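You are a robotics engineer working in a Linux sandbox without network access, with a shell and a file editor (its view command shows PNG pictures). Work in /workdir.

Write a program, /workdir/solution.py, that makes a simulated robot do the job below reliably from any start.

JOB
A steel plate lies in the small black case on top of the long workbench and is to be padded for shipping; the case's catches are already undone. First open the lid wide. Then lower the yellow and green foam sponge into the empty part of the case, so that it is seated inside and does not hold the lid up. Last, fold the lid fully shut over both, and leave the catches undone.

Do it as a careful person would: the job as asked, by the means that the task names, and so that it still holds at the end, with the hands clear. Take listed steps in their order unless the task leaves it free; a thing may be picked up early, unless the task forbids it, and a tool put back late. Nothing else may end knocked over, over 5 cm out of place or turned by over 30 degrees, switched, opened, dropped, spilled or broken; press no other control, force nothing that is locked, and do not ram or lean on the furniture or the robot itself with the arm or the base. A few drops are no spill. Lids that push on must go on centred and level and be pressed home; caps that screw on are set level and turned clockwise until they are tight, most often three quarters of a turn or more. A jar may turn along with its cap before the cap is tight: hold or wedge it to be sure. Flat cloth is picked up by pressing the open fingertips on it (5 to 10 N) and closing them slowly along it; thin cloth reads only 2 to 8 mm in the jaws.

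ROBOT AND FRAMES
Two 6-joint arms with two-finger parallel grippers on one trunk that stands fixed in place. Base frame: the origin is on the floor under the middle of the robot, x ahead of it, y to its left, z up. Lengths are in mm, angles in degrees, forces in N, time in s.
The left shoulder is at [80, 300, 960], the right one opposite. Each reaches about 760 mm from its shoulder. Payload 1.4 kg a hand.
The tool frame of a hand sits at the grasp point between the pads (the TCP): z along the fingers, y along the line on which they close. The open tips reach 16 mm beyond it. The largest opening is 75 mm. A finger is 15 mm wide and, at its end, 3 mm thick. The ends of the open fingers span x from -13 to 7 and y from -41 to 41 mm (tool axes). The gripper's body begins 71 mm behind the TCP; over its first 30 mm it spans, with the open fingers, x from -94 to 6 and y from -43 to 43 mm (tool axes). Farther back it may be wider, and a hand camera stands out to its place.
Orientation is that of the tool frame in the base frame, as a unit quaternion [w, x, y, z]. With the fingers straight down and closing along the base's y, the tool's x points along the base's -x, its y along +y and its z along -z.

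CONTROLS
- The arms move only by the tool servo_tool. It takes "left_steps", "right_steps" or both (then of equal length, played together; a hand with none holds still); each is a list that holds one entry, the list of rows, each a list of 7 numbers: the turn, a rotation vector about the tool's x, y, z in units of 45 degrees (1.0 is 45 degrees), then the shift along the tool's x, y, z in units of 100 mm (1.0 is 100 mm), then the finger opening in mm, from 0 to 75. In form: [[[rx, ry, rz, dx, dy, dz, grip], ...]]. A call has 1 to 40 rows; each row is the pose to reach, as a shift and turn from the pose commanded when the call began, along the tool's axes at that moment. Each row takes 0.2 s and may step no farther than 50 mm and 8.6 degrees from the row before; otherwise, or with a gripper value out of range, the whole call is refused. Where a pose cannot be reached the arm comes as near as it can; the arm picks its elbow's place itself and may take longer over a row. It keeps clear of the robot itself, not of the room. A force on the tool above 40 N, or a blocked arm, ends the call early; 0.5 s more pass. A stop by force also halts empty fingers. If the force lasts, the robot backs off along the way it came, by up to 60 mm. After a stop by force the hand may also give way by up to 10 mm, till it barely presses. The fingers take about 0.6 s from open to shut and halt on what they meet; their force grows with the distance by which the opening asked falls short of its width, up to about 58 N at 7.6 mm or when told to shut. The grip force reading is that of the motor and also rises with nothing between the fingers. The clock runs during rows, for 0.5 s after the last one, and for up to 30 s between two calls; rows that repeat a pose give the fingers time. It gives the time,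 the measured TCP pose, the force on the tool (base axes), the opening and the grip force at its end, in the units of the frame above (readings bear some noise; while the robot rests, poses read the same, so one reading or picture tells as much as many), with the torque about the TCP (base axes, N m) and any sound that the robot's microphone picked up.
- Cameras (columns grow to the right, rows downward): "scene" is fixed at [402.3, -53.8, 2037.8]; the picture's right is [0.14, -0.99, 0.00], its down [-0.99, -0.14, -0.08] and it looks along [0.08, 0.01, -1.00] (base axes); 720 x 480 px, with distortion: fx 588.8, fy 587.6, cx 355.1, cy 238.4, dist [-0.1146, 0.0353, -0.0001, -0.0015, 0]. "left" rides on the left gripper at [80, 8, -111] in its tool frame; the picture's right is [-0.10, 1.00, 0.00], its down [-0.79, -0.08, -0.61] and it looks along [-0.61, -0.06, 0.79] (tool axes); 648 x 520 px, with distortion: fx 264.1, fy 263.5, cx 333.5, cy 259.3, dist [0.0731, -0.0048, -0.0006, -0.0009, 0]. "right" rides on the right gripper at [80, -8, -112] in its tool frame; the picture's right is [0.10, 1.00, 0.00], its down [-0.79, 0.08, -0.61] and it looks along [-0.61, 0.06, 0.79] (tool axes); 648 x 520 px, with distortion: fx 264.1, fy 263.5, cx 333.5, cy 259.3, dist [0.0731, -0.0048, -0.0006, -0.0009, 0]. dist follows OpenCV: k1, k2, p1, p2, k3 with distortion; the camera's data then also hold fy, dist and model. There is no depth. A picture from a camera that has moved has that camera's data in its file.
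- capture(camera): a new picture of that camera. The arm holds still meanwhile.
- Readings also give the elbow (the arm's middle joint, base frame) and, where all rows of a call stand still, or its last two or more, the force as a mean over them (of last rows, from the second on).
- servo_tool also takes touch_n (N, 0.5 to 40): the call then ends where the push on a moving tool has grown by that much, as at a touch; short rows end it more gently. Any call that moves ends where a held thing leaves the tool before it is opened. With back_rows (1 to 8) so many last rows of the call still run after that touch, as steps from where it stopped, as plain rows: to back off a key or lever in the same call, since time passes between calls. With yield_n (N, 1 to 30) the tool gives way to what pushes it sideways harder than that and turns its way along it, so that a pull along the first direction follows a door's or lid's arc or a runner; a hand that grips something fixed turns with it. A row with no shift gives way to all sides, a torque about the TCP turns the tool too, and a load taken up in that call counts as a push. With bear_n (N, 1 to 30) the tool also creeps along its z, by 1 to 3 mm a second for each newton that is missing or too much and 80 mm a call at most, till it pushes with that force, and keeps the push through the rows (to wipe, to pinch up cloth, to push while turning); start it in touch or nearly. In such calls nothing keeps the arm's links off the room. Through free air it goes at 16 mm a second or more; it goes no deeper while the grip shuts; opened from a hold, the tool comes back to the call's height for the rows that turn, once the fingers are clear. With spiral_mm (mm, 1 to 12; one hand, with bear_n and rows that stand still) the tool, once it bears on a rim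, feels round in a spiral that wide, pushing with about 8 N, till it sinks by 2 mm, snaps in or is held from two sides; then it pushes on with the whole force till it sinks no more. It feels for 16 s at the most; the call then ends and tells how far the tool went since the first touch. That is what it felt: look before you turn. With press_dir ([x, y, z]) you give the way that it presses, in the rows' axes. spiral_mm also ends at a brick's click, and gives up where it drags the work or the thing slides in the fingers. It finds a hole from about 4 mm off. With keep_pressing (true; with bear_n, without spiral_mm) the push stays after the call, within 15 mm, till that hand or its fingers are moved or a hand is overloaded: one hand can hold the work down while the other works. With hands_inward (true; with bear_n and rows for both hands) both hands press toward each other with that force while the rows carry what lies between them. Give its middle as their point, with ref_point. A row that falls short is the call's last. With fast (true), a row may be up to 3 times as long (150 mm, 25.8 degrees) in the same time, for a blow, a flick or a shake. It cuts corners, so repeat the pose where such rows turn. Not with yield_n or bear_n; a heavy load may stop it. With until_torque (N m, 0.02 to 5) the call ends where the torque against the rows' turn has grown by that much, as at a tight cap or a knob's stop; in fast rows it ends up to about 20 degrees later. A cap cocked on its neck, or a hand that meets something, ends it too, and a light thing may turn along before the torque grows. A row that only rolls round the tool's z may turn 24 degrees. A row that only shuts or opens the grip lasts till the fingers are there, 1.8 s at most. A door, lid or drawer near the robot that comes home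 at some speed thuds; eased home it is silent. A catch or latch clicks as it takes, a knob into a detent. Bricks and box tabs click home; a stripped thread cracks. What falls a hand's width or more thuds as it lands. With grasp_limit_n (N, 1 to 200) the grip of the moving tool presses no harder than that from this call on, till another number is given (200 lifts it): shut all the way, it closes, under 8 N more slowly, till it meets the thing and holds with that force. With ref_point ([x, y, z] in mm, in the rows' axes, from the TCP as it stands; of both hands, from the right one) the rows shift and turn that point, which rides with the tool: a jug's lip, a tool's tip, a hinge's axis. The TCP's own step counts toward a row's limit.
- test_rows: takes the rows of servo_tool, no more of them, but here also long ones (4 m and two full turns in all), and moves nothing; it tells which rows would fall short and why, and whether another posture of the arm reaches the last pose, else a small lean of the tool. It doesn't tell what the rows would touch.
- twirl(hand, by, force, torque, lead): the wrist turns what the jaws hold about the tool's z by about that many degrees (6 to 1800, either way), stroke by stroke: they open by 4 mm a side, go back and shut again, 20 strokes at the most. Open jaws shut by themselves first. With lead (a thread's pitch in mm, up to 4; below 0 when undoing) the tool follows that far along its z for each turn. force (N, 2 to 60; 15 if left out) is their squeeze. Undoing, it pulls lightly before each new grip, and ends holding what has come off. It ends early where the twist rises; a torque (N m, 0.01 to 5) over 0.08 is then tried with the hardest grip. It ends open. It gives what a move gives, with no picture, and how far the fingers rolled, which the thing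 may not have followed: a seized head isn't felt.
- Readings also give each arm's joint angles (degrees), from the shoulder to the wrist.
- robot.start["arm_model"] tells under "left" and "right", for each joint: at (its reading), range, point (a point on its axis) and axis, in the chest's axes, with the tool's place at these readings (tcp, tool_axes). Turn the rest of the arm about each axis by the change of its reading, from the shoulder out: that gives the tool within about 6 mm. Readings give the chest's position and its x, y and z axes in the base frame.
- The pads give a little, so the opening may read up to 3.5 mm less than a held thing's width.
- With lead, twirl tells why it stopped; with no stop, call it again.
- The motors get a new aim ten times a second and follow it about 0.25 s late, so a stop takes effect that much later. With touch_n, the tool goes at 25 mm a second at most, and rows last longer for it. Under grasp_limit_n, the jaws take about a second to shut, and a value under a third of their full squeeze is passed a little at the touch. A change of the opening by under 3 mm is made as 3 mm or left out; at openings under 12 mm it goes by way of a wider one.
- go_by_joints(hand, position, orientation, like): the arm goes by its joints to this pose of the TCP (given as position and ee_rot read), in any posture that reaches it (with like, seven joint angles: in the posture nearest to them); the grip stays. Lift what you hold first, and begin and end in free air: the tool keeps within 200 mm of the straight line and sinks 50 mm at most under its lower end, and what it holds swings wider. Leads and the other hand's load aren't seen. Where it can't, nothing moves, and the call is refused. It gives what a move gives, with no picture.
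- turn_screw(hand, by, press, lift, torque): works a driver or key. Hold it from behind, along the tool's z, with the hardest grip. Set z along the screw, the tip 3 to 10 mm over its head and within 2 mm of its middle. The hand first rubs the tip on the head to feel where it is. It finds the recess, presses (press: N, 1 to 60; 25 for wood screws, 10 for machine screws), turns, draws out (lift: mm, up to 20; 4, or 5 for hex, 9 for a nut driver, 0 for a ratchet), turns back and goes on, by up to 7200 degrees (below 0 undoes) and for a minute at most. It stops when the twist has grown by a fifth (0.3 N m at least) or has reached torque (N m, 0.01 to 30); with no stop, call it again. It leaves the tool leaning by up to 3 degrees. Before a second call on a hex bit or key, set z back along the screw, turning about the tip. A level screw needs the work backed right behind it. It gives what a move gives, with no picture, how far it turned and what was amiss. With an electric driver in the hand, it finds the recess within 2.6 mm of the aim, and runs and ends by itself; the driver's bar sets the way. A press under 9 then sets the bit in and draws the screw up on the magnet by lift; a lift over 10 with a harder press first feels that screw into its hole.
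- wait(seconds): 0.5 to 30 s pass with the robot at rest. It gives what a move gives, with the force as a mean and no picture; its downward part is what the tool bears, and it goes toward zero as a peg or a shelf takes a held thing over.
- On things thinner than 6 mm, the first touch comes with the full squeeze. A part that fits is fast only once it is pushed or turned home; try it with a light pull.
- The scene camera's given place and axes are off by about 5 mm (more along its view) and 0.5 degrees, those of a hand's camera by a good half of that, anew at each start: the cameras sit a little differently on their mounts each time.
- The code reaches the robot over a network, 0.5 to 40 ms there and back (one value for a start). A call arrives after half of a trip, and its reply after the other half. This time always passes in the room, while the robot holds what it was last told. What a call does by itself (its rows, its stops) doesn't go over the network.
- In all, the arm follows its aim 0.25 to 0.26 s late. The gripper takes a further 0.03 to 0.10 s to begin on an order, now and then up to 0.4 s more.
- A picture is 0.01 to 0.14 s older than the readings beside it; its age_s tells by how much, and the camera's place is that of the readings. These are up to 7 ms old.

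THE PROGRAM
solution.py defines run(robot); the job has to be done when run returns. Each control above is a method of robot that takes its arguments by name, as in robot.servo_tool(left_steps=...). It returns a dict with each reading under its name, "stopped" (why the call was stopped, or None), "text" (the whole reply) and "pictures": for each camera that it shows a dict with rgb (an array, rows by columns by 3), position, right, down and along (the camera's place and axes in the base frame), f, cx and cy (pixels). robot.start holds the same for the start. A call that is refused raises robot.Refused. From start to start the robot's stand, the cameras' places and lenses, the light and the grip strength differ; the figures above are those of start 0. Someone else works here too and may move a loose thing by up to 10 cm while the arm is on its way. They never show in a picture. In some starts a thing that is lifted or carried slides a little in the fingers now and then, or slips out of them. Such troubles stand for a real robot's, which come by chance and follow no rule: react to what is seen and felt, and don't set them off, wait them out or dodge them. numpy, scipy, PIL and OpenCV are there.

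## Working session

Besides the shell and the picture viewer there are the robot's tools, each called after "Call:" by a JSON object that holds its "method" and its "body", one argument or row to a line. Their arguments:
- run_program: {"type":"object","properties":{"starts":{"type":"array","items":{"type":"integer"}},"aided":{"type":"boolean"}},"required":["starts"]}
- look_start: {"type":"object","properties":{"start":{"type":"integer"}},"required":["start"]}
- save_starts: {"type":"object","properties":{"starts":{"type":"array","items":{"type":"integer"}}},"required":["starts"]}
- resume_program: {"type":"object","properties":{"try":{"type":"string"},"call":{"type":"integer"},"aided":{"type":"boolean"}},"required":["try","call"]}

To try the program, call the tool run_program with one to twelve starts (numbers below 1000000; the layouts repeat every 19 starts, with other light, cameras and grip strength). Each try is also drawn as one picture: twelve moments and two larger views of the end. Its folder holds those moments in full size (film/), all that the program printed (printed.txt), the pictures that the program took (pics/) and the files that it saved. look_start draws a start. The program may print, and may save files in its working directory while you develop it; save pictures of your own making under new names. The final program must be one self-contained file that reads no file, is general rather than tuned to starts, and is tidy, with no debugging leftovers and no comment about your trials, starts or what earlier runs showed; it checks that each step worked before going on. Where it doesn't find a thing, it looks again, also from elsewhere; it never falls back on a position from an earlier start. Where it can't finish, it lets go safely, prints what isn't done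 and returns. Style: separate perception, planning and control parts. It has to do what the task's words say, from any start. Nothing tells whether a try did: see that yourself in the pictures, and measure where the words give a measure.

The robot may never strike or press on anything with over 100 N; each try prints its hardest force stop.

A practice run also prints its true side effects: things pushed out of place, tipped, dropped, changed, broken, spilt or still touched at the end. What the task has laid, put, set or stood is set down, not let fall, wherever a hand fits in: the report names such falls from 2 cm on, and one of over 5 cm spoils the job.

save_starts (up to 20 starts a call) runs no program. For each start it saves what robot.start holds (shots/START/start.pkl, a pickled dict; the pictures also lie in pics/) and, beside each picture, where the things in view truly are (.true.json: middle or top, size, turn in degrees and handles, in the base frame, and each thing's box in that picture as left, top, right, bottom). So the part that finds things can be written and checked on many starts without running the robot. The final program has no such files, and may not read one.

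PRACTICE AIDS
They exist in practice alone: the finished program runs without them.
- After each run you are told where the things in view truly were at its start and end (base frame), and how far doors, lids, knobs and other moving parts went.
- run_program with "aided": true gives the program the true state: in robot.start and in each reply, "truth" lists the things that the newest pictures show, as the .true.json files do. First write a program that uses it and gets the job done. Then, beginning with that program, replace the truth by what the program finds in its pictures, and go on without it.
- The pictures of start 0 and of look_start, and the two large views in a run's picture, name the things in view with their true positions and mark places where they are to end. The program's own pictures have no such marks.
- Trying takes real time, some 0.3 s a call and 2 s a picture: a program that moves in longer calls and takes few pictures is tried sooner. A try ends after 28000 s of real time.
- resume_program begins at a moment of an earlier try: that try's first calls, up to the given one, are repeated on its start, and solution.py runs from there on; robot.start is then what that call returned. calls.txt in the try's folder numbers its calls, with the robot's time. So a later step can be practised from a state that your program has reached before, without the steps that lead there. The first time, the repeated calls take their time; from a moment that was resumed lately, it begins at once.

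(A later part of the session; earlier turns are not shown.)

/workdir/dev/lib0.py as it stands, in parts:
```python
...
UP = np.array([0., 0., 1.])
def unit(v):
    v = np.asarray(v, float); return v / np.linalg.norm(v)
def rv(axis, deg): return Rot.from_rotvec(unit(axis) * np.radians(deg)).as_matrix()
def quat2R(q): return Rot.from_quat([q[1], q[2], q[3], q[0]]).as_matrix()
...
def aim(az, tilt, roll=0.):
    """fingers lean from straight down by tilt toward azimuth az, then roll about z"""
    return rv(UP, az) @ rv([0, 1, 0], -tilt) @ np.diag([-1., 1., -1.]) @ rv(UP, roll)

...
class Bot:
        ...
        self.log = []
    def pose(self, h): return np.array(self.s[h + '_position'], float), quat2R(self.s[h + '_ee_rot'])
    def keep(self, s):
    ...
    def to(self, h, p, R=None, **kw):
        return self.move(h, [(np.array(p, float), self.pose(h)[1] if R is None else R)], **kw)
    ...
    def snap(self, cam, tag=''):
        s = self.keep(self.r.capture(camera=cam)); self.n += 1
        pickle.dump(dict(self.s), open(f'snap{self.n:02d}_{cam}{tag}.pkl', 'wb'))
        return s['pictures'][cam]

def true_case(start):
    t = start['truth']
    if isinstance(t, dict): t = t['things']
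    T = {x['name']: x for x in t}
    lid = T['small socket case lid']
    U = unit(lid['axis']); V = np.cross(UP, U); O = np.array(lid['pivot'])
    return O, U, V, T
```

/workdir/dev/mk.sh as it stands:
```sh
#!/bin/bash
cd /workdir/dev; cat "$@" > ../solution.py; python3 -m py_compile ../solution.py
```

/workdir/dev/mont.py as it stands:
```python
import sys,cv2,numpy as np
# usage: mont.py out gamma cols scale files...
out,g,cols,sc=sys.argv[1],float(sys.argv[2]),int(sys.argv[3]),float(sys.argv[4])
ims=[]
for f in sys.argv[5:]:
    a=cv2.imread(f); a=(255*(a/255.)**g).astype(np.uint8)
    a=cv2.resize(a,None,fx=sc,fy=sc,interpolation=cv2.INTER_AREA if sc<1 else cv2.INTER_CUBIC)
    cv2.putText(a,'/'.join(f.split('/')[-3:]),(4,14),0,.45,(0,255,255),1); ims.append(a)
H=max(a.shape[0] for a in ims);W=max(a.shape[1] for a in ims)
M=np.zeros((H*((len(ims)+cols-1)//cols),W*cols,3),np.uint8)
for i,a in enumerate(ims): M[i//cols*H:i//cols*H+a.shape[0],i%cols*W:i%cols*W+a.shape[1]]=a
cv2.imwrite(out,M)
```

```bash
cd /workdir; cut -c1-130 runs/003_start0/printed.txt | head -14; ls runs/003_start0/pics | grep png; P=runs/003_start0/pics; python3 dev/mont.py /tmp/a.png 0.65 2 1 $(ls $P/*left.png | sed -n '1,2p') $(ls $P/*right.png | sed -n '1,2p')
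```

```text
t16.1 left [512.5  60.7 990.9] err [  1.7   0.8 -12.4] [1.2 1.4 0.5] F[0.7, -0.8, -0.2] g0.0/44.5 q[20.8, 26.3, 0.0, 78.7, 34.7, 6
t17.2 left [514.8  56.6 995.2] err [1.6 1.1 1.9] [-0.3 -0.6  0.2] F[4.3, -1.4, 1.3] g0.0/44.8 q[20.9, 25.3, 0.0, 80.6, 31.4, 59.9,
t18.3 left [513.9  56.  994.8] err [0.7 0.5 1.5] [-0.3 -0.3  0.1] F[3.2, -1.1, 1.4] g0.0/44.3 q[21.0, 25.3, 0.0, 80.6, 31.6, 59.8,
t19.5 left [513.1  54.4 994.7] err [-2.2  1.  -0.1] [-0.   0.1 -0.2] F[-1.0, 1.4, -1.1] g0.0/44.9 q[21.2, 25.3, 0.0, 80.6, 31.5, 5
t20.6 left [513.3  51.5 998.2] err [-1.2 -0.3  3.5] [-0.2 -0.5 -0.1] F[-4.1, 1.5, -0.9] g0.0/44.9 q[21.5, 25.4, 0.0, 80.1, 31.5, 5
t21.7 left [ 515.7   48.2 1001.1] err [ 1.  -0.7  2.9] [-0.4 -0.4 -0. ] F[-4.8, 2.2, -1.1] g0.0/44.5 q[21.7, 25.7, 0.0, 79.1, 31.5
t22.8 left [ 516.5   45.  1000.9] err [-0.6 -0.6 -0.2] [-0.2  0.  -0.2] F[-5.0, 2.5, -2.5] g0.0/44.2 q[22.0, 26.2, 0.0, 78.5, 31.5
t23.9 left [ 518.7   42.4 1000.4] err [ 0.8  0.  -0.5] [0. 0. 0.] F[-4.0, 2.1, -1.6] g0.0/44.2 q[22.2, 26.9, 0.0, 77.7, 31.5, 59.9
t25.1 left [ 521.1   38.7 1001.1] err [ 1.  -1.1  0.7] [-0.  -0.2 -0.1] F[-5.0, 2.0, -1.6] g0.0/44.9 q[22.5, 27.7, 0.0, 76.5, 31.7
t26.2 left [ 523.    36.8 1001.5] err [0.5 0.7 0.4] [-0.1 -0.1  0.1] F[-5.0, 2.1, -1.5] g0.0/45.1 q[22.6, 28.2, 0.0, 75.6, 31.9, 6
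t27.3 left [ 524.1   34.5 1002.1] err [-0.3  0.3  0.6] [ 0.1 -0.1 -0. ] F[-4.8, 2.4, -1.8] g0.0/44.2 q[22.9, 28.6, 0.0, 74.9, 32.1
t28.4 left [ 524.    32.8 1001.4] err [-1.5  0.9 -0.7] [0.2 0.3 0.3] F[-5.7, 3.4, -0.7] g0.0/44.9 q[23.1, 28.9, 0.0, 74.5, 32.2, 6
t29.5 left [ 524.1   32.6 1001.5] err [-1.3  2.4  0.1] [0.2 0.4 0.1] F[-5.9, 3.9, -0.9] g0.0/44.6 q[23.2, 29.3, 0.0, 73.8, 33.0, 6
t30.7 left [ 526.6   29.4 1007.2] err [ 2.3 -2.8  0.7] [-0.2 -0.5 -0.1] F[-4.9, 2.4, -2.7] g0.0/44.8 q[23.4, 29.7, 0.0, 72.1, 33.7
017_scene.png
021_left.png
022_right.png
035_left.png
036_right.png
047_left.png
048_right.png
050_left.png
051_right.png
```

View /tmp/a.png

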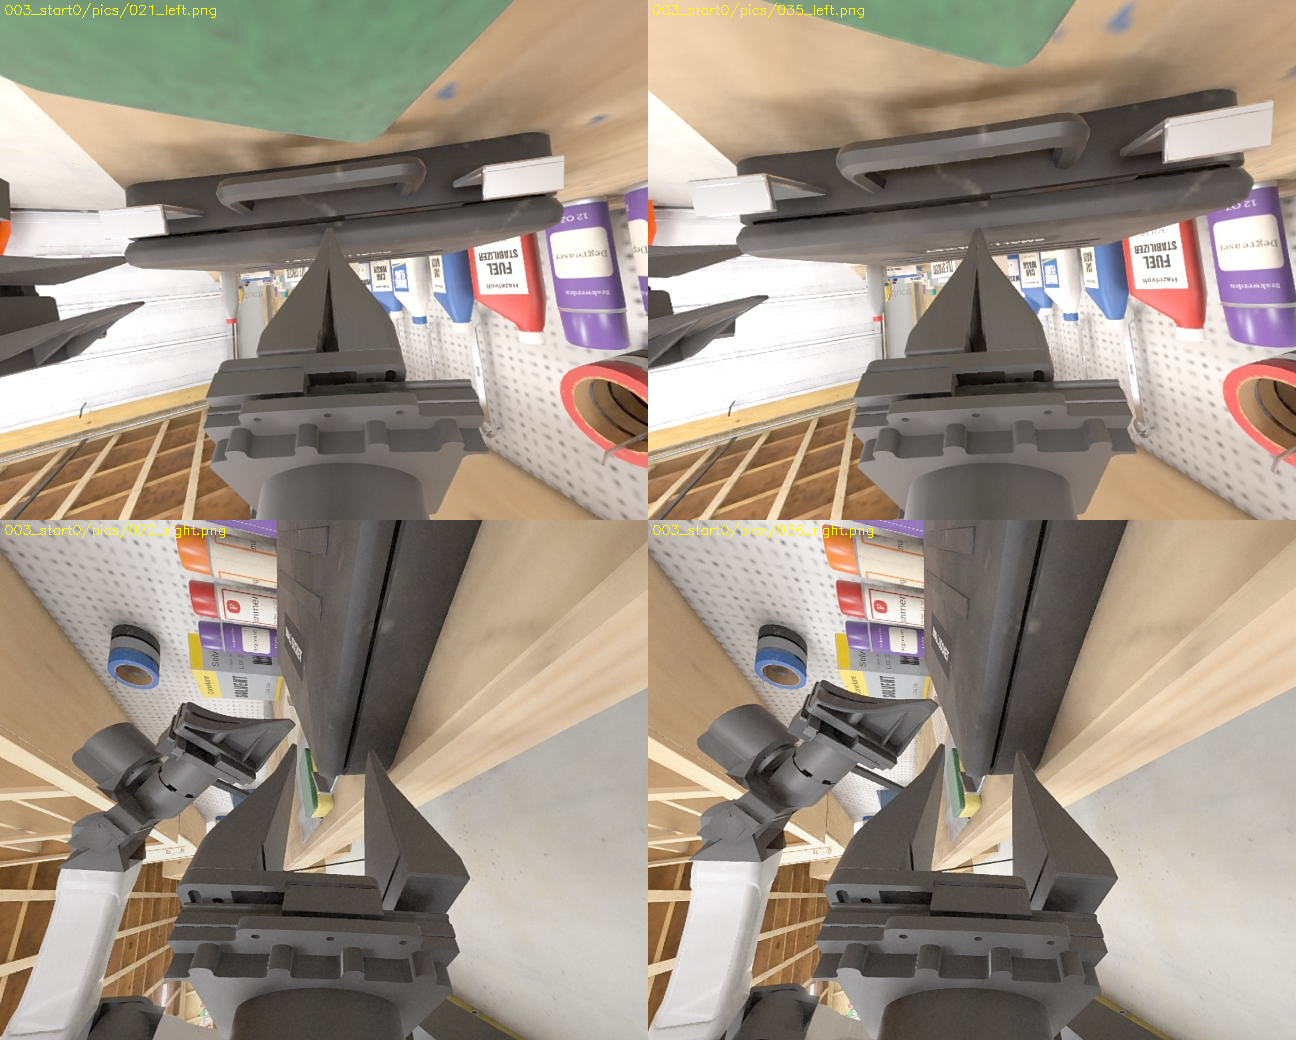

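```bash
cd /workdir; python3 -c "
import cv2,numpy as np
def c(f,x,y,w,h,s):
    a=cv2.imread(f)[y:y+h,x:x+w]; return cv2.resize((255*(a/255.)**.6).astype(np.uint8),None,fx=s,fy=s,interpolation=cv2.INTER_CUBIC)
a=c('runs/002_start0/pics/005_left.png',160,50,350,190,4)
b=c('runs/003_start0/pics/035_left.png',290,80,350,190,4)
cv2.imwrite('/tmp/a.png',np.vstack([a,b]))
"
```

```text
(no output)
```

View /tmp/a.png

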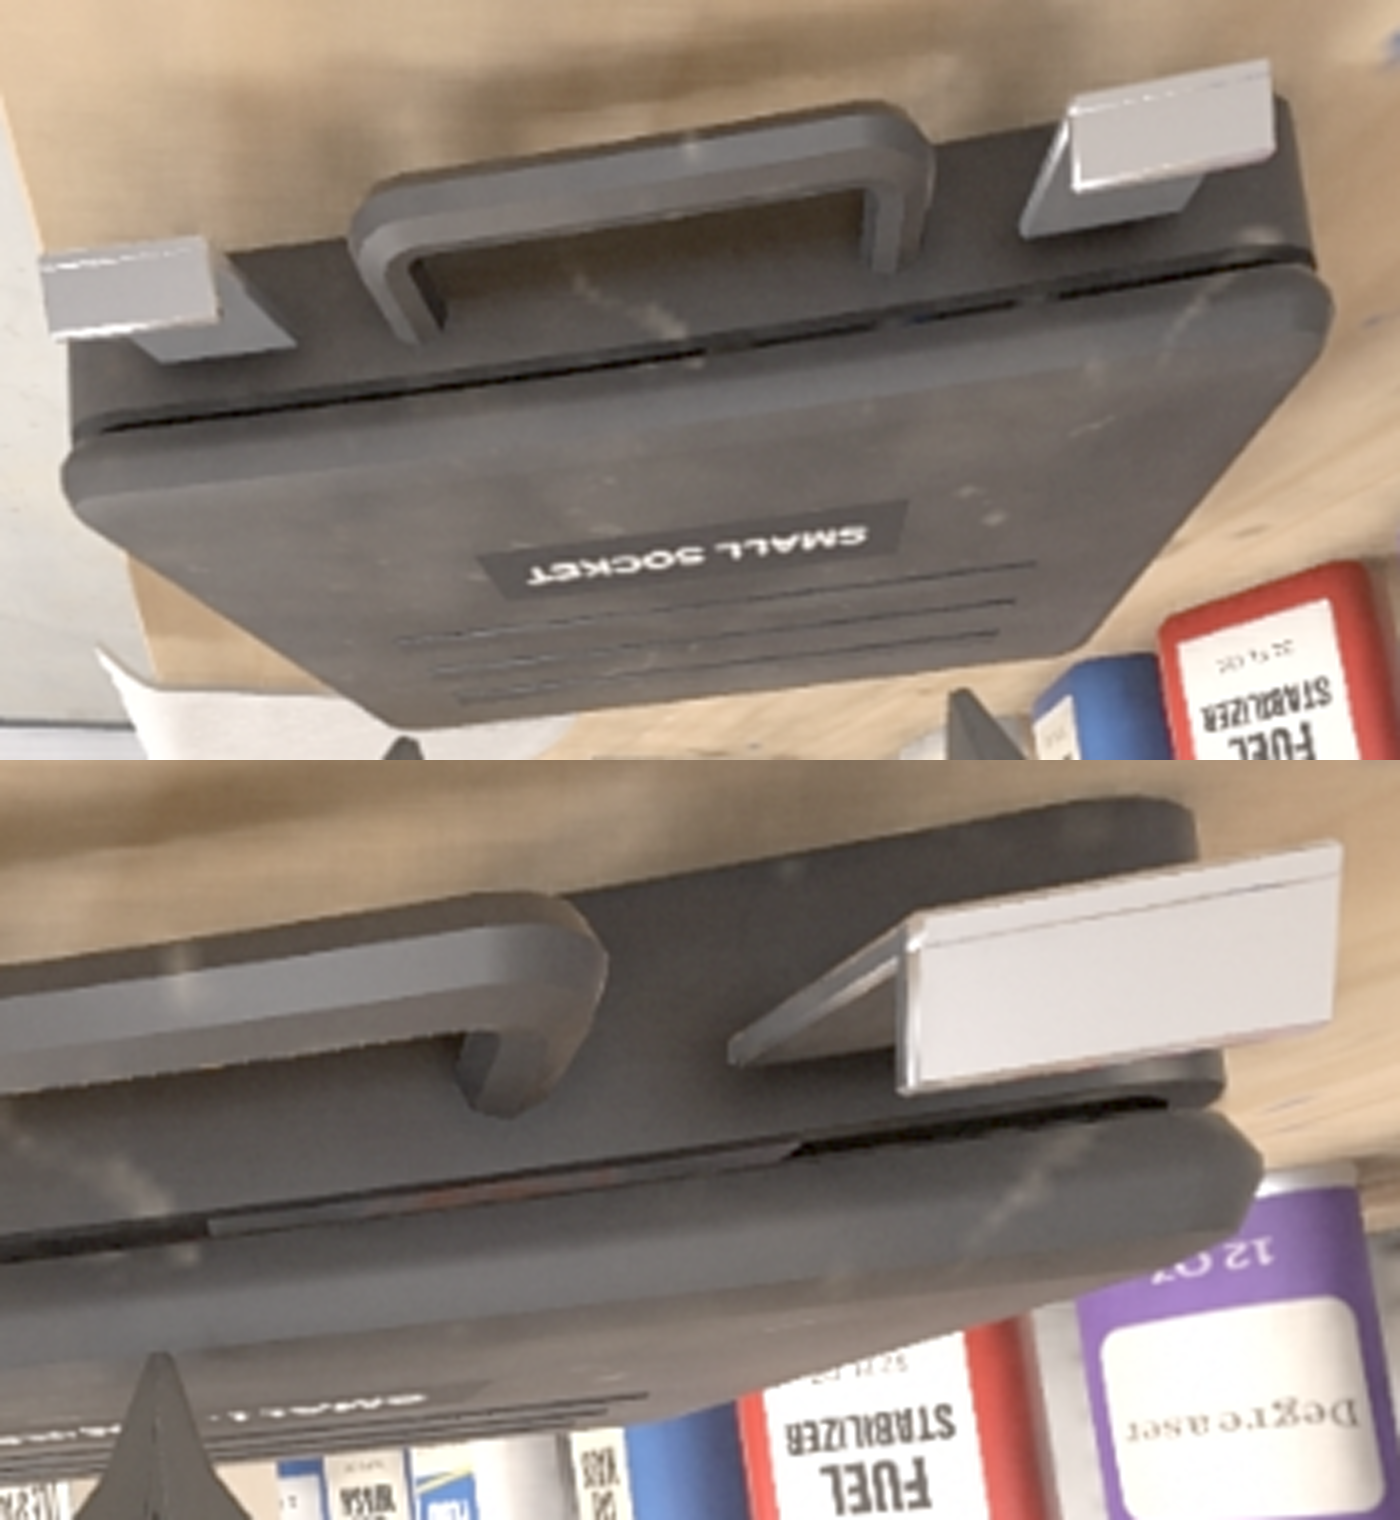

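```bash
cd /workdir/dev && cat > per0.py <<'EOF'
from scipy.spatial import ConvexHull
from scipy.ndimage import map_coordinates

def frame(R, p):
    T = np.eye(4); T[:3, :3] = R; T[:3, 3] = p; return T
def apply(T, P): return np.asarray(P, float) @ T[:3, :3].T + T[:3, 3]
inv = np.linalg.inv

class View:
    def __init__(self, pic):
        self.rgb = pic['rgb']
        R = Rot.from_matrix(np.array([pic['right'], pic['down'], pic['along']]).T).as_matrix()
        self.T = frame(R, pic['position'])
        self.K = np.array([[pic['f'], 0, pic['cx']], [0, pic.get('fy', pic['f']), pic['cy']], [0, 0, 1.]])
        self.dist = np.array(pic.get('dist', np.zeros(5)), float)
        self.log = cv2.GaussianBlur(np.log(self.rgb.astype(np.float32) + 12), (0, 0), .7)
    def project(self, P):
        X = (np.asarray(P, float) - self.T[:3, 3]) @ self.T[:3, :3]
        z = np.maximum(X[..., 2], 1e-3); x = X[..., 0] / z; y = X[..., 1] / z
        r2 = np.minimum(x * x + y * y, 4.); k1, k2, p1, p2, k3 = self.dist
        g = 1 + r2 * (k1 + r2 * (k2 + r2 * k3))
        u = x * g + 2 * p1 * x * y + p2 * (r2 + 2 * x * x); v = y * g + p1 * (r2 + 2 * y * y) + 2 * p2 * x * y
        return np.stack([self.K[0, 0] * u + self.K[0, 2], self.K[1, 1] * v + self.K[1, 2]], -1)
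    def inside(self, uv, m=3):
        h, w = self.rgb.shape[:2]
        return (uv[..., 0] > m) & (uv[..., 0] < w - 1 - m) & (uv[..., 1] > m) & (uv[..., 1] < h - 1 - m)
    def sample(self, img, uv):
        uv = np.clip(uv, -1e4, 1e4).astype(np.float32)
        return cv2.remap(img, uv[..., 0], uv[..., 1], cv2.INTER_LINEAR, borderMode=cv2.BORDER_REPLICATE)

class Solid:
    def __init__(self, pts):
        h = ConvexHull(pts); self.pts = np.array(pts, float); self.planes = h.equations
        e = [(f, g, *[v for k, v in enumerate(h.simplices[f]) if k != j]) for f in range(len(h.simplices)) for j, g in enumerate(h.neighbors[f]) if f < g]
        self.edges = np.array(e); self.mid = self.pts.mean(0)
    def outline(self, T, eye, pitch):
        e = apply(inv(T), eye); front = self.planes[:, :3] @ e + self.planes[:, 3] > 0
        E = self.edges[front[self.edges[:, 0]] != front[self.edges[:, 1]]]
        P = []; N = []
        for a, b in zip(self.pts[E[:, 2]], self.pts[E[:, 3]]):
            n = unit(np.cross(a - e, b - e)); n *= np.sign(n @ (a - self.mid))
            ang = np.linalg.norm(unit(a - e) - unit(b - e)); k = int(ang / pitch + .6)
            if k:
                t = (np.arange(k) + .5) / k
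                da, db = np.linalg.norm(a - e), np.linalg.norm(b - e); t = t * da / (t * da + (1 - t) * db)
                P.append(a + t[:, None] * (b - a)); N.append(np.tile(n, (k, 1)))
        if not P: return np.zeros((0, 3)), np.zeros((0, 3))
        return apply(T, np.vstack(P)), np.vstack(N) @ T[:3, :3].T
    def covers(self, T, eye, P, margin=0.):
        Ti = inv(T); e = apply(Ti, eye); D = apply(Ti, P) - e
        num = margin - (self.planes[:, :3] @ e + self.planes[:, 3]); den = D @ self.planes[:, :3].T
        t = num / np.where(abs(den) < 1e-9, 1e-9, den)
        near = np.where(den < 0, t, 0).max(1); far = np.where(den >= 0, t, 1e9).min(1)
        return near < far
def box(x, y, z): return Solid([[a, b, c] for a in x for b in y for c in z])
def slab(hw, v0, v1, rc, profile):
    pts = []
    for k, (cu, cv) in enumerate(((hw - rc, v1 - rc), (rc - hw, v1 - rc), (rc - hw, v0 + rc), (hw - rc, v0 + rc))):
        for a in np.radians(90 * k + np.linspace(0, 90, 4)):
            pts += [[cu + (rc - d) * np.cos(a), cv + (rc - d) * np.sin(a), z] for d, z in profile]
    return Solid(pts)
def lid_solid(hw=150, v0=0, v1=220, rc=15, re=8, z0=1, z1=22):
    a = np.radians([0, 45, 90])
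    return slab(hw, v0, v1, rc, [(re - re * np.cos(t), z1 - re + re * np.sin(t)) for t in a] + [(re - re * np.cos(t), z0 + re - re * np.sin(t)) for t in a])
def base_solid(hw=150, v0=0, v1=220, rc=15, z0=-38): return slab(hw, v0, v1, rc, [(0, z0), (0, 0)])
LID = lid_solid(); BASE = base_solid()
FITTINGS = [box((-66, 66), (222, 258), (-22, -6))] + [box((u - 19, u + 19), (222, 262), (-14, 14)) for u in (-99, 99)]
def hand_solids(g):
    out = [box((-95, 8), (-62, 62), (-110, -68)), box((-85, 0), (-40, 40), (-200, -100))]
    for s in (-1, 1):
        out.append(Solid([[x, s * (g / 2 + y), z] for x, y, z in ((7, -1, 17), (7, 4, 17), (-13, -1, 17), (-13, 4, 17), (8, -1, -70), (8, 32, -70), (-75, -1, -70), (-75, 32, -70))]))
    return out

def edge_profiles(view, P, N, reach):
    uv = view.project(P); n = view.project(P + .5 * N) - uv
    n /= np.linalg.norm(n, axis=1, keepdims=True) + 1e-9
    s = np.arange(-reach - 3, reach + 3.1, .5)
    L = view.sample(view.log, uv[:, None] + s[None, :, None] * n[:, None])
    d = L[:, 6:] - L[:, :-6]
    up = d.mean(2); hue = np.linalg.norm(d - up[..., None], axis=2)
    E = np.maximum(up, 0) + hue * (up > -.15)
    return uv, n, s[3:-3], E

def nudge(T, x, pivot):
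    R = Rot.from_rotvec(np.radians(x[3:6])).as_matrix()
    return frame(R, pivot + x[:3] - R @ pivot) @ T

def outline_points(view, parts, blockers, pitch=5.):
    eye = view.T[:3, 3]; Ps = []; Ns = []; ids = []
    for i, (S, T) in enumerate(parts):
        P, N = S.outline(T, eye, pitch / view.K[0, 0])
        if not len(P): continue
        ok = view.inside(view.project(P), 6)
        for j, (S2, T2) in enumerate(parts):
            if j != i: ok &= ~S2.covers(T2, eye, P + N * 1.5)
        for S2, T2 in blockers: ok &= ~S2.covers(T2, eye, P, 1.5)
        Ps.append(P[ok]); Ns.append(N[ok]); ids += [i] * ok.sum()
    return np.vstack(Ps), np.vstack(Ns), np.array(ids)

def case_parts(T, ang): return [(BASE, T), (LID, T @ frame(rv([1, 0, 0], ang), np.zeros(3)))]

def fit_case(view, T0, ang, hand, pivot, sig=(10, 10, 10, 4, 4, 4, 1e-3), reaches=(30, 20, 12, 8, 5, 3, 3, 2), dbg=None):
    x = np.zeros(7); sig = np.array(sig, float)
    for reach in reaches:
        T = nudge(T0, x, pivot); a = ang + x[6]
        P, N, ids = outline_points(view, case_parts(T, a), [(f, T) for f in FITTINGS] + hand)
        uv, n, s, E = edge_profiles(view, P, N, reach)
        k = np.argmax(np.minimum(E, .7 + .2 * E) * np.exp(-.5 * (s / (1.3 * reach)) ** 2), 1)
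        r = s[k]; q = E[np.arange(len(k)), k]
        loc = np.where(ids[:, None] == 1, apply(inv(case_parts(T, a)[1][1]), P), apply(inv(T), P))
        J = np.zeros((len(P), 7))
        for j in range(7):
            y = x.copy(); y[j] += .1
            pa = case_parts(nudge(T0, y, pivot), ang + y[6])
            J[:, j] = ((view.project(np.where(ids[:, None] == 1, apply(pa[1][1], loc), apply(pa[0][1], loc))) - uv) * n).sum(1) / .1
        w0 = np.clip(q / .4, 0, 1) ** 2; d = np.zeros(7)
        for c in np.geomspace(reach, max(.8, reach / 8), 8):
            w = w0 / (1 + ((r - J @ d) / c) ** 2) ** 2 / (4 * max(1, c) ** 2)
            H = J.T @ (J * w[:, None]) + np.diag(sig ** -2.)
            d = np.linalg.solve(H, J.T @ (w * r) - x / sig ** 2)
        x += d
    res = r - J @ d
    good = (abs(res) < 1.5) & (q > .2)
    if dbg is not None: dbg.update(uv=uv, n=n, r=r, res=res, good=good, P=P, N=N, ids=ids, q=q, J=J, H=H, x=x)
    return nudge(T0, x, pivot), ang + x[6], good.mean()
EOF
cat > t2.py <<'EOF'
exec(open('lib0.py').read()); exec(open('per0.py').read())
import sys
O=np.array([632,-167,958.]);U=unit([.883,.469,0]);V=np.cross(UP,U)
T0=frame(np.array([U,V,UP]).T,O)
ims=[]
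for f in sys.argv[1:]:
    s=pickle.load(open(f,'rb')); cam=f.split('_')[-1].split('.')[0]; v=View(s['pictures'][cam])
    if cam!='scene':
        Th=frame(quat2R(s[cam+'_ee_rot']),s[cam+'_position']); hand=[(S,Th) for S in hand_solids(s[cam+'_grip_width'])]; piv=Th[:3,3]
    else: hand=[];piv=O
    d={}; t=time.time()
    T,a,g=fit_case(v,T0,0,hand,piv,dbg=d)
    print(f[-20:],d['x'],round(g,2),len(d['r']),'rms',np.sqrt((d['res'][d['good']]**2).mean()).round(2),'sd',np.sqrt(np.diag(inv(d['H']))),round(time.time()-t,2))
    if cam!='scene': print('   tip in case',apply(inv(T),apply(Th,[0,0,16])))
    sc=1.1
    im=cv2.resize((255*(v.rgb[...,::-1]/255.)**.6).astype(np.uint8),None,fx=sc,fy=sc)
    for p,n,r,gd in zip(d['uv'],d['n'],d['res'],d['good']):
        q=(p+.5)*sc; cv2.line(im,tuple(q.astype(int)),tuple((q+n*r*8).astype(int)),(0,255,0) if gd else (0,0,255),1)
    ims.append(im[:572,:712] if im.shape[0]>=572 else cv2.copyMakeBorder(im[:,:712],0,572-im.shape[0],0,0,0))
cv2.imwrite('/tmp/a.png',np.vstack([np.hstack(ims[:2]),np.hstack(ims[2:4])]))
EOF
R=../runs/002_start0; python3 t2.py $R/snap01_left.pkl  ../runs/003_start0/snap03_left.pkl $R/snap05_right.pkl $R/snap06_right.pkl $R/snap02_scene.pkl $R/snap03_left.pkl $R/snap04_left.pkl ../runs/003_start0/snap01_left.pkl ../runs/003_start0/snap05_left.pkl
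```

```text
art0/snap01_left.pkl [ 0.3 -8.2  6.1 -2.  -0.4  1.5  0. ] 0.93 71 rms 0.26 sd [2.5 1.6 1.4 0.4 0.3 0.7 0. ] 0.05
   tip in case [  4.9 300.5 115.4]
art0/snap03_left.pkl [-0.5 -8.7  9.1 -2.4 -0.2  0.7  0. ] 0.86 80 rms 0.34 sd [3.  1.8 0.4 0.2 0.2 1.3 0. ] 0.1
   tip in case [  3.2 222.6  24.2]
rt0/snap05_right.pkl [ 1.3 -1.1  2.1  2.6 -0.1 -1.5  0. ] 1.0 53 rms 0.1 sd [1.3 3.5 4.8 0.8 0.6 0.8 0. ] 0.06
   tip in case [-197.3  173.   116.6]
rt0/snap06_right.pkl [-0.1 -2.4  4.5  2.9  0.2 -1.   0. ] 0.93 61 rms 0.13 sd [1.5 4.2 2.2 0.7 0.3 0.9 0. ] 0.06
   tip in case [-183.6  169.7   27.4]
rt0/snap02_scene.pkl [ 7.2 -2.4 -5.6 -0.7 -0.4 -0.1 -0. ] 0.92 142 rms 0.25 sd [0.8 0.6 4.4 1.9 1.4 0.3 0. ] 0.1
art0/snap03_left.pkl [ 1.1 -8.6  7.4 -2.  -0.1  1.   0. ] 0.97 60 rms 0.45 sd [3.4 1.9 0.8 0.3 0.3 1.2 0. ] 0.07
   tip in case [ -0.2 265.4  46.2]
art0/snap04_left.pkl [ 0.8 -8.1  7.  -2.  -0.3  1.2 -0. ] 0.88 64 rms 0.32 sd [2.6 1.5 0.8 0.3 0.2 0.9 0. ] 0.05
   tip in case [  0.3 267.3  33.5]
art0/snap01_left.pkl [  1.8 -10.3   9.1  -2.4  -0.2   1.3   0. ] 0.89 84 rms 0.33 sd [2.6 1.2 0.6 0.3 0.2 0.8 0. ] 0.14
   tip in case [  3.8 250.6  17.5]
art0/snap05_left.pkl [-2.1 -9.   9.2 -2.5 -0.2  1.5  0. ] 0.9 91 rms 0.29 sd [1.9 1.  0.4 0.2 0.2 0.7 0. ] 0.07
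   tip in case [  4.8 212.6  64.7]
```

View /tmp/a.png

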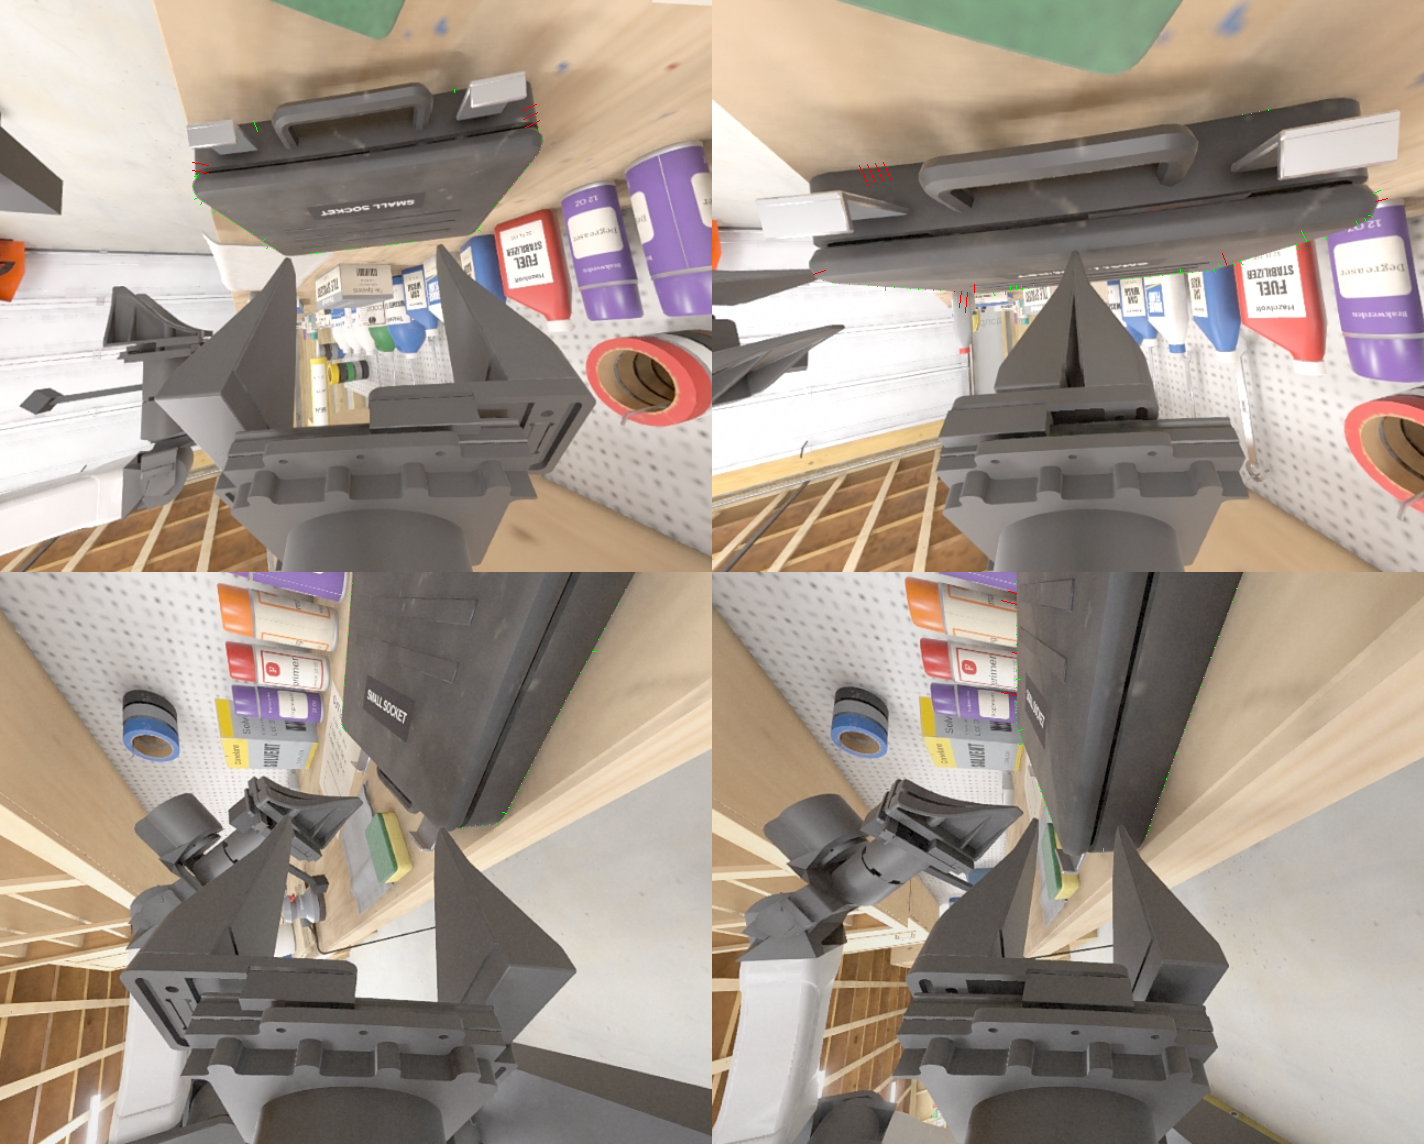

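```bash
cd /workdir/dev && cat > lib1.py <<'EOF'

def look(b, h, T0, ang=0., free=False, tag=''):
    pic = b.snap(h, tag)
    p, R = b.pose(h); Th = frame(R, p)
    hand = [(S, Th) for S in hand_solids(b.s[h + '_grip_width'])]
    d = {}
    T, a, g = fit_case(View(pic), T0, ang, hand, p, sig=(10, 10, 10, 4, 4, 4, 8 if free else 1e-3), dbg=d)
    print('  look', h, d['x'], round(g, 2), 'tip', apply(inv(T), apply(Th, [0, 0, 16])))
    return T, a
def tipin(b, h, T, t=(0, 0, 16)):
    p, R = b.pose(h); return apply(inv(T), p + R @ np.array(t, float))
def rel(b, h, d, **kw):
    p, r = b.pose(h)
    return b.to(h, p + d, r, **kw)
EOF
cat > e3.py <<'EOF'

def run(robot):
    b = Bot(robot)
    O, U, V, _ = true_case(robot.start)
    T0 = frame(np.array([U, V, UP]).T, O)
    T, _ = look(b, 'left', T0)
    U, V, W = T[:3, :3].T
    R = aim(28 - 90, 48)
    def go(x, **kw):
        b.to('left', apply(T, x) - R @ [0, 0, 16], R, **kw); print('    tip', tipin(b, 'left', T))
    go([0, 255, 20]); go([0, 240, 12], step=4); go([0, 232, 7], step=3)
    T, _ = look(b, 'left', T0)
    go([0, 227, 6], step=2)
    rel(b, 'left', -25 * V, touch_n=4, step=2); print('    tip', tipin(b, 'left', T))
    look(b, 'left', T0); b.snap('right')
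    for k in range(2):
        rel(b, 'left', -2 * V, hold=2); print('    tip', tipin(b, 'left', T))
    for k in range(8):
        rel(b, 'left', 5 * UP - .5 * V, hold=2); print('    tip', tipin(b, 'left', T))
    b.snap('left'); b.snap('right')
    rel(b, 'left', 25 * V, hold=2)
    b.snap('left'); b.snap('right')
EOF
./mk.sh lib0.py per0.py lib1.py e3.py
cat > p.sh <<'EOF'
#!/bin/bash
d=$(ls -d /workdir/runs/* | tail -1); echo $d; sed -E 's/ q\[[^]]*\]//' $d/printed.txt | cut -c1-${1:-170}
EOF
chmod +x p.sh
```

```text
(no output)
```

Call:
{"method": "resume_program", "body": {
  "try": "002_start0",
  "call": 14,
  "aided": true
}}

```text
start 0: the program ran to its end; ended at 34 s after 24 calls; force stops 0; side effects: none; picture: runs/004_start0/film.png
truly, at the start (base frame, mm): small socket case lid middle [580.0, -70.0, 969.0], turned to -0.0 degrees (shut 0.0, open 105.0); sponge middle [470.0, 140.0, 936.0]; oily rag middle [518.0, 280.0, 924.0], its own corners [[613.0, 382.0, 923.0], [417.0, 376.0, 925.0], [422.0, 179.0, 924.0], [619.0, 182.0, 923.0]], 100% lying open; small socket case right catch middle [428.0, 4.0, 953.0], turned to 80.0 degrees (shut 0.0, open 80.0); bench mat middle [492.0, -601.0, 920.0], its own corners [[624.0, -347.0, 923.0], [376.0, -347.0, 903.0], [377.0, -847.0, 892.0], [617.0, -848.0, 923.0]], 96% lying open; small socket case middle [571.0, -53.0, 939.0], turned -152.0 degrees; small socket case left catch middle [603.0, 97.0, 953.0], turned to 80.0 degrees (shut 0.0, open 80.0); steel plate middle [641.0, -38.0, 931.0], turned -62.0 degrees; nailer case left catch middle [546.0, -181.0, 540.0], turned to -0.0 degrees (shut 0.0, open 80.0); nailer case right catch middle [546.0, -459.0, 540.0],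 turned to -0.0 degrees (shut 0.0, open 80.0)
truly, at the end (base frame, mm): small socket case lid middle [580.0, -70.0, 969.0], turned to -0.0 degrees (shut 0.0, open 105.0); sponge middle [470.0, 140.0, 936.0]; small socket case left catch middle [603.0, 97.0, 953.0], turned to 80.0 degrees (shut 0.0, open 80.0); small socket case right catch middle [428.0, 4.0, 953.0], turned to 80.0 degrees (shut 0.0, open 80.0); small socket case middle [571.0, -53.0, 939.0], turned -152.0 degrees; steel plate middle [641.0, -38.0, 931.0], turned -62.0 degrees; oily rag middle [518.0, 280.0, 924.0], its own corners [[613.0, 382.0, 923.0], [417.0, 376.0, 925.0], [422.0, 179.0, 924.0], [619.0, 182.0, 923.0]], 100% lying open; paper cut list middle [760.0, 310.0, 920.0], its own corners [[837.0, 469.0, 920.0], [625.0, 424.0, 920.0], [683.0, 151.0, 920.0], [895.0, 196.0, 920.0]], 100% lying open; degreaser spray can middle [938.0, 45.0, 1020.0], turned -19.0 degrees; marking spray can middle [939.0, 129.0, 1020.0], turned -155.0 degrees; degreaser spray can middle [939.0, -39.0, 1020.0], turned -114.0 degrees
truly, parts that move: small socket case lid turns from 0 (shut) to 105 (open) degrees: -0 at the start, -0 to -0 on the way, -0 at the end; small socket case right catch turns from 0 (shut) to 80 (open) degrees: 80 at the start, 80 to 80 on the way, 80 at the end; small socket case left catch turns from 0 (shut) to 80 (open) degrees: 80 at the start, 80 to 80 on the way, 80 at the end; nailer case left catch turns from 0 (shut) to 80 (open) degrees: -0 at the start, -0 to -0 on the way, -0 at the end; nailer case right catch turns from 0 (shut) to 80 (open) degrees: -0 at the start, -0 to -0 on the way, -0 at the end
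.0, 0.0, 74.2, 34.6, 63.2, -28.2]  lid=-0.0 case=[571.0, -53.0, 939.0],-152.0
    tip [  2.7 231.9  -0.1]
  look left [ 2.2 -9.7  9.3 -2.3 -0.4  1.7  0. ] 0.94 tip [  3.7 232.2  -0.7]
t22.4 left [522.2  38.7 977.1] err [-1.4  1.  -0.6] [0. 0. 0.] F[-0.6, 0.1, -1.3] g0.0/44.3 q[23.4, 31.0, 0.0, 74.2, 34.6, 63.2, -28.2]  lid=-0.0 case=[571.0, -53.0, 939.0],-152.0
    tip [  2.  231.5  -0.6]
t23.5 left [521.9  38.  979.2] err [-1.3  1.   2. ] [ 0.1  0.1 -0.1] F[-4.0, 2.6, -2.4] g0.0/44.6 q[23.5, 31.1, 0.0, 73.8, 35.1, 63.2, -28.2]  lid=-0.0 case=[571.0, -53.0, 939.0],-152.0
    tip [  1.3 231.    1.4]
t24.6 left [521.8  37.9 983.8] err [-0.3  0.3 -0.4] [0. 0. 0.] F[-9.0, 3.4, -3.4] g0.0/44.1 q[23.5, 31.1, 0.0, 72.7, 36.2, 63.2, -28.2]  lid=-0.0 case=[571.0, -53.0, 939.0],-152.0
    tip [  1.1 230.8   6. ]
t25.8 left [521.9  38.1 989.9] err [-0.1  0.6  1.1] [ 0.1 -0.1  0. ] F[-4.4, 3.5, -1.3] g0.0/44.6 q[23.5, 31.0, 0.0, 71.3, 37.5, 63.3, -28.1]  lid=-0.0 case=[571.0, -53.0, 939.0],-152.0
    tip [  1.2 230.7  12.1]
t26.9 left [524.1  37.3 997.7] err [ 2.  -0.4  2.8] [-0.2 -0.3  0. ] F[-4.3, 3.0, -2.1] g0.0/44.4 q[23.5, 31.3, 0.0, 69.4, 38.8, 63.3, -28.2]  lid=-0.0 case=[571.0, -53.0, 939.0],-152.0
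    tip [  2.7 228.6  19.9]
t28.0 left [ 524.7   34.8 1002.4] err [ 0.4 -2.1 -0.3] [-0.3 -0.6 -0.1] F[-4.6, 2.5, -1.4] g0.0/44.3 q[23.7, 31.3, 0.0, 68.6, 39.0, 63.3, -28.1]  lid=-0.0 case=[571.0, -53.0, 939.0],-152.0
    tip [  1.9 225.9  24.6]
t29.1 left [ 524.7   33.9 1008.4] err [-0.2 -0.5  1. ] [-0.2 -0.3  0. ] F[-5.4, 3.5, -2.1] g0.0/44.8 q[23.8, 31.3, 0.0, 67.4, 39.8, 63.3, -28.1]  lid=-0.0 case=[571.0, -53.0, 939.0],-152.0
    tip [  1.4 224.8  30.6]
t30.2 left [ 525.    33.9 1014.8] err [0.1 0.4 1.4] [ 0.1 -0.1 -0.1] F[-4.8, 2.2, -2.2] g0.0/44.5 q[23.8, 31.3, 0.0, 65.9, 41.2, 63.3, -28.1]  lid=-0.0 case=[571.0, -53.0, 939.0],-152.0
    tip [  1.6 224.4  37. ]
t31.3 left [ 525.7   34.  1020.6] err [0.5 0.5 0.8] [-0.1  0.1  0.1] F[-5.9, 2.1, -2.6] g0.0/44.1 q[23.7, 31.8, 0.0, 63.9, 42.9, 63.3, -28.1]  lid=-0.0 case=[571.0, -53.0, 939.0],-152.0
    tip [  2.1 224.   42.8]
t32.4 left [ 525.5   33.8 1025.3] err [-0.4  0.2 -0.3] [0. 0. 0.] F[-6.5, 2.0, -2.0] g0.0/44.3 q[23.8, 32.0, 0.0, 62.5, 44.1, 63.3, -28.1]  lid=-0.0 case=[571.0, -53.0, 939.0],-152.0
    tip [  1.8 223.7  47.5]
t33.8 left [ 512.6   52.7 1015.5] err [-0.7 -2.9 -9. ] [0.8 1.7 0.2] F[5.3, -2.9, 2.1] g0.0/43.9 q[22.2, 28.5, 0.0, 69.1, 43.4, 62.4, -29.3]  lid=-0.0 case=[571.0, -53.0, 939.0],-152.0
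```

```bash
cd /workdir; dev/p.sh | head -22;  P=runs/004_start0/pics; python3 dev/mont.py /tmp/a.png 0.65 2 1 $(ls $P/*left.png | sed -n '3p') $(ls $P/*right.png | sed -n '1p')
```

```text
/workdir/runs/004_start0
  look left [ 1.5 -7.9  7.2 -2.  -0.3  1.2 -0. ] 0.89 tip [  0.5 267.1  33.5]
t16.2 left [510.5  61.2 989.5] err [ 2.3  1.6 -6.9] [0.7 0.6 0.7] F[3.3, -0.9, 2.9] g0.0/44.5  lid=-0.0 case=[571.0, -53.0, 939.0],-152.0
    tip [  3.  255.7  13. ]
t17.5 left [514.5  47.8 993.5] err [-1.1  1.6  4.6] [-0.2 -0.3 -0.1] F[-1.7, 1.6, -0.2] g0.0/44.8  lid=-0.0 case=[571.0, -53.0, 939.0],-152.0
    tip [ -0.2 241.7  16.8]
t19.1 left [518.7  38.7 983.6] err [-0.8 -0.4 -0.5] [-0.5  0.1 -0.3] F[-6.2, 2.8, -2.3] g0.0/44.3  lid=-0.0 case=[571.0, -53.0, 939.0],-152.0
    tip [ -1.  232.    6.5]
  look left [ 3.  -8.9  8.8 -2.2 -0.2  1.5 -0. ] 0.86 tip [ -1.4 232.8   6.1]
t20.3 left [521.8  37.9 981.5] err [-0.9  3.6 -2.2] [0.7 0.4 0.4] F[-6.2, 4.4, -2.1] g0.0/45.0  lid=-0.0 case=[571.0, -53.0, 939.0],-152.0
    tip [  1.2 230.8   3.8]
STOP stopped in row 2 (left hand): the force on the tool changed by as much as was asked; the commanded pose now lies on the row's line, as far along as the tool got
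t21.2 left [522.6  39.4 977.6] err [-11.4  23.3  -4.7] [0.2 0.1 0.1] F[4.5, -1.2, 1.5] g0.0/43.9  lid=-0.0 case=[571.0, -53.0, 939.0],-152.0
    tip [  2.7 231.9  -0.1]
  look left [ 2.2 -9.7  9.3 -2.3 -0.4  1.7  0. ] 0.94 tip [  3.7 232.2  -0.7]
t22.4 left [522.2  38.7 977.1] err [-1.4  1.  -0.6] [0. 0. 0.] F[-0.6, 0.1, -1.3] g0.0/44.3  lid=-0.0 case=[571.0, -53.0, 939.0],-152.0
    tip [  2.  231.5  -0.6]
t23.5 left [521.9  38.  979.2] err [-1.3  1.   2. ] [ 0.1  0.1 -0.1] F[-4.0, 2.6, -2.4] g0.0/44.6  lid=-0.0 case=[571.0, -53.0, 939.0],-152.0
    tip [  1.3 231.    1.4]
t24.6 left [521.8  37.9 983.8] err [-0.3  0.3 -0.4] [0. 0. 0.] F[-9.0, 3.4, -3.4] g0.0/44.1  lid=-0.0 case=[571.0, -53.0, 939.0],-152.0
    tip [  1.1 230.8   6. ]
t25.8 left [521.9  38.1 989.9] err [-0.1  0.6  1.1] [ 0.1 -0.1  0. ] F[-4.4, 3.5, -1.3] g0.0/44.6  lid=-0.0 case=[571.0, -53.0, 939.0],-152.0
```

View /tmp/a.png

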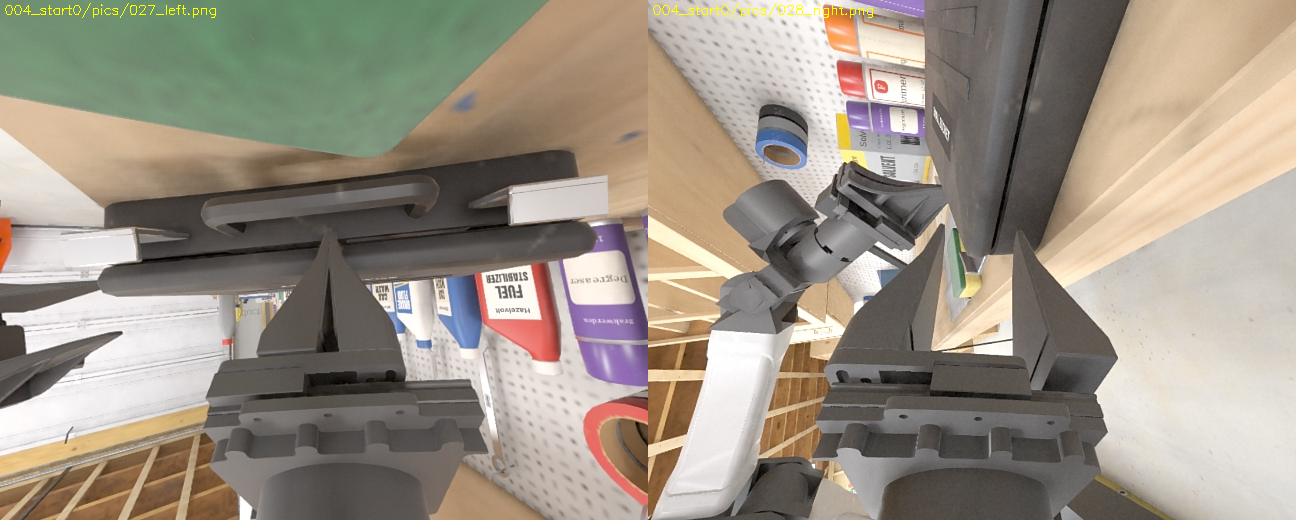

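```bash
cd /workdir/dev && cat > e4.py <<'EOF'

def run(robot):
    b = Bot(robot)
    O, U, V, _ = true_case(robot.start)
    T0 = frame(np.array([U, V, UP]).T, O)
    h = 'right'
    rel(b, 'left', 60 * V + 60 * UP)
    T, _ = look(b, h, T0)
    U, V, W = T[:3, :3].T
    R = T[:3, :3] @ aim(0, 82, -90)
    t = np.array([-3, 20, 16.])
    def go(x, **kw):
        b.to(h, apply(T, x) - R @ t, R, **kw); print('    tip', tipin(b, h, T, t))
    go([-185, 175, -20]); go([-170, 175, -12], step=4)
    T, _ = look(b, h, T0)
    go([-160, 175, -10], step=3)
    for k in range(9):
        rel(b, h, 2 * U, hold=1); print('    tip', tipin(b, h, T, t))
    look(b, h, T0); b.snap('left')
    for k in range(12):
        rel(b, h, 3 * UP, hold=1); print('    tip', tipin(b, h, T, t))
    b.snap('left'); b.snap('right')
EOF
./mk.sh lib0.py per0.py lib1.py e4.py
```

```text
(no output)
```

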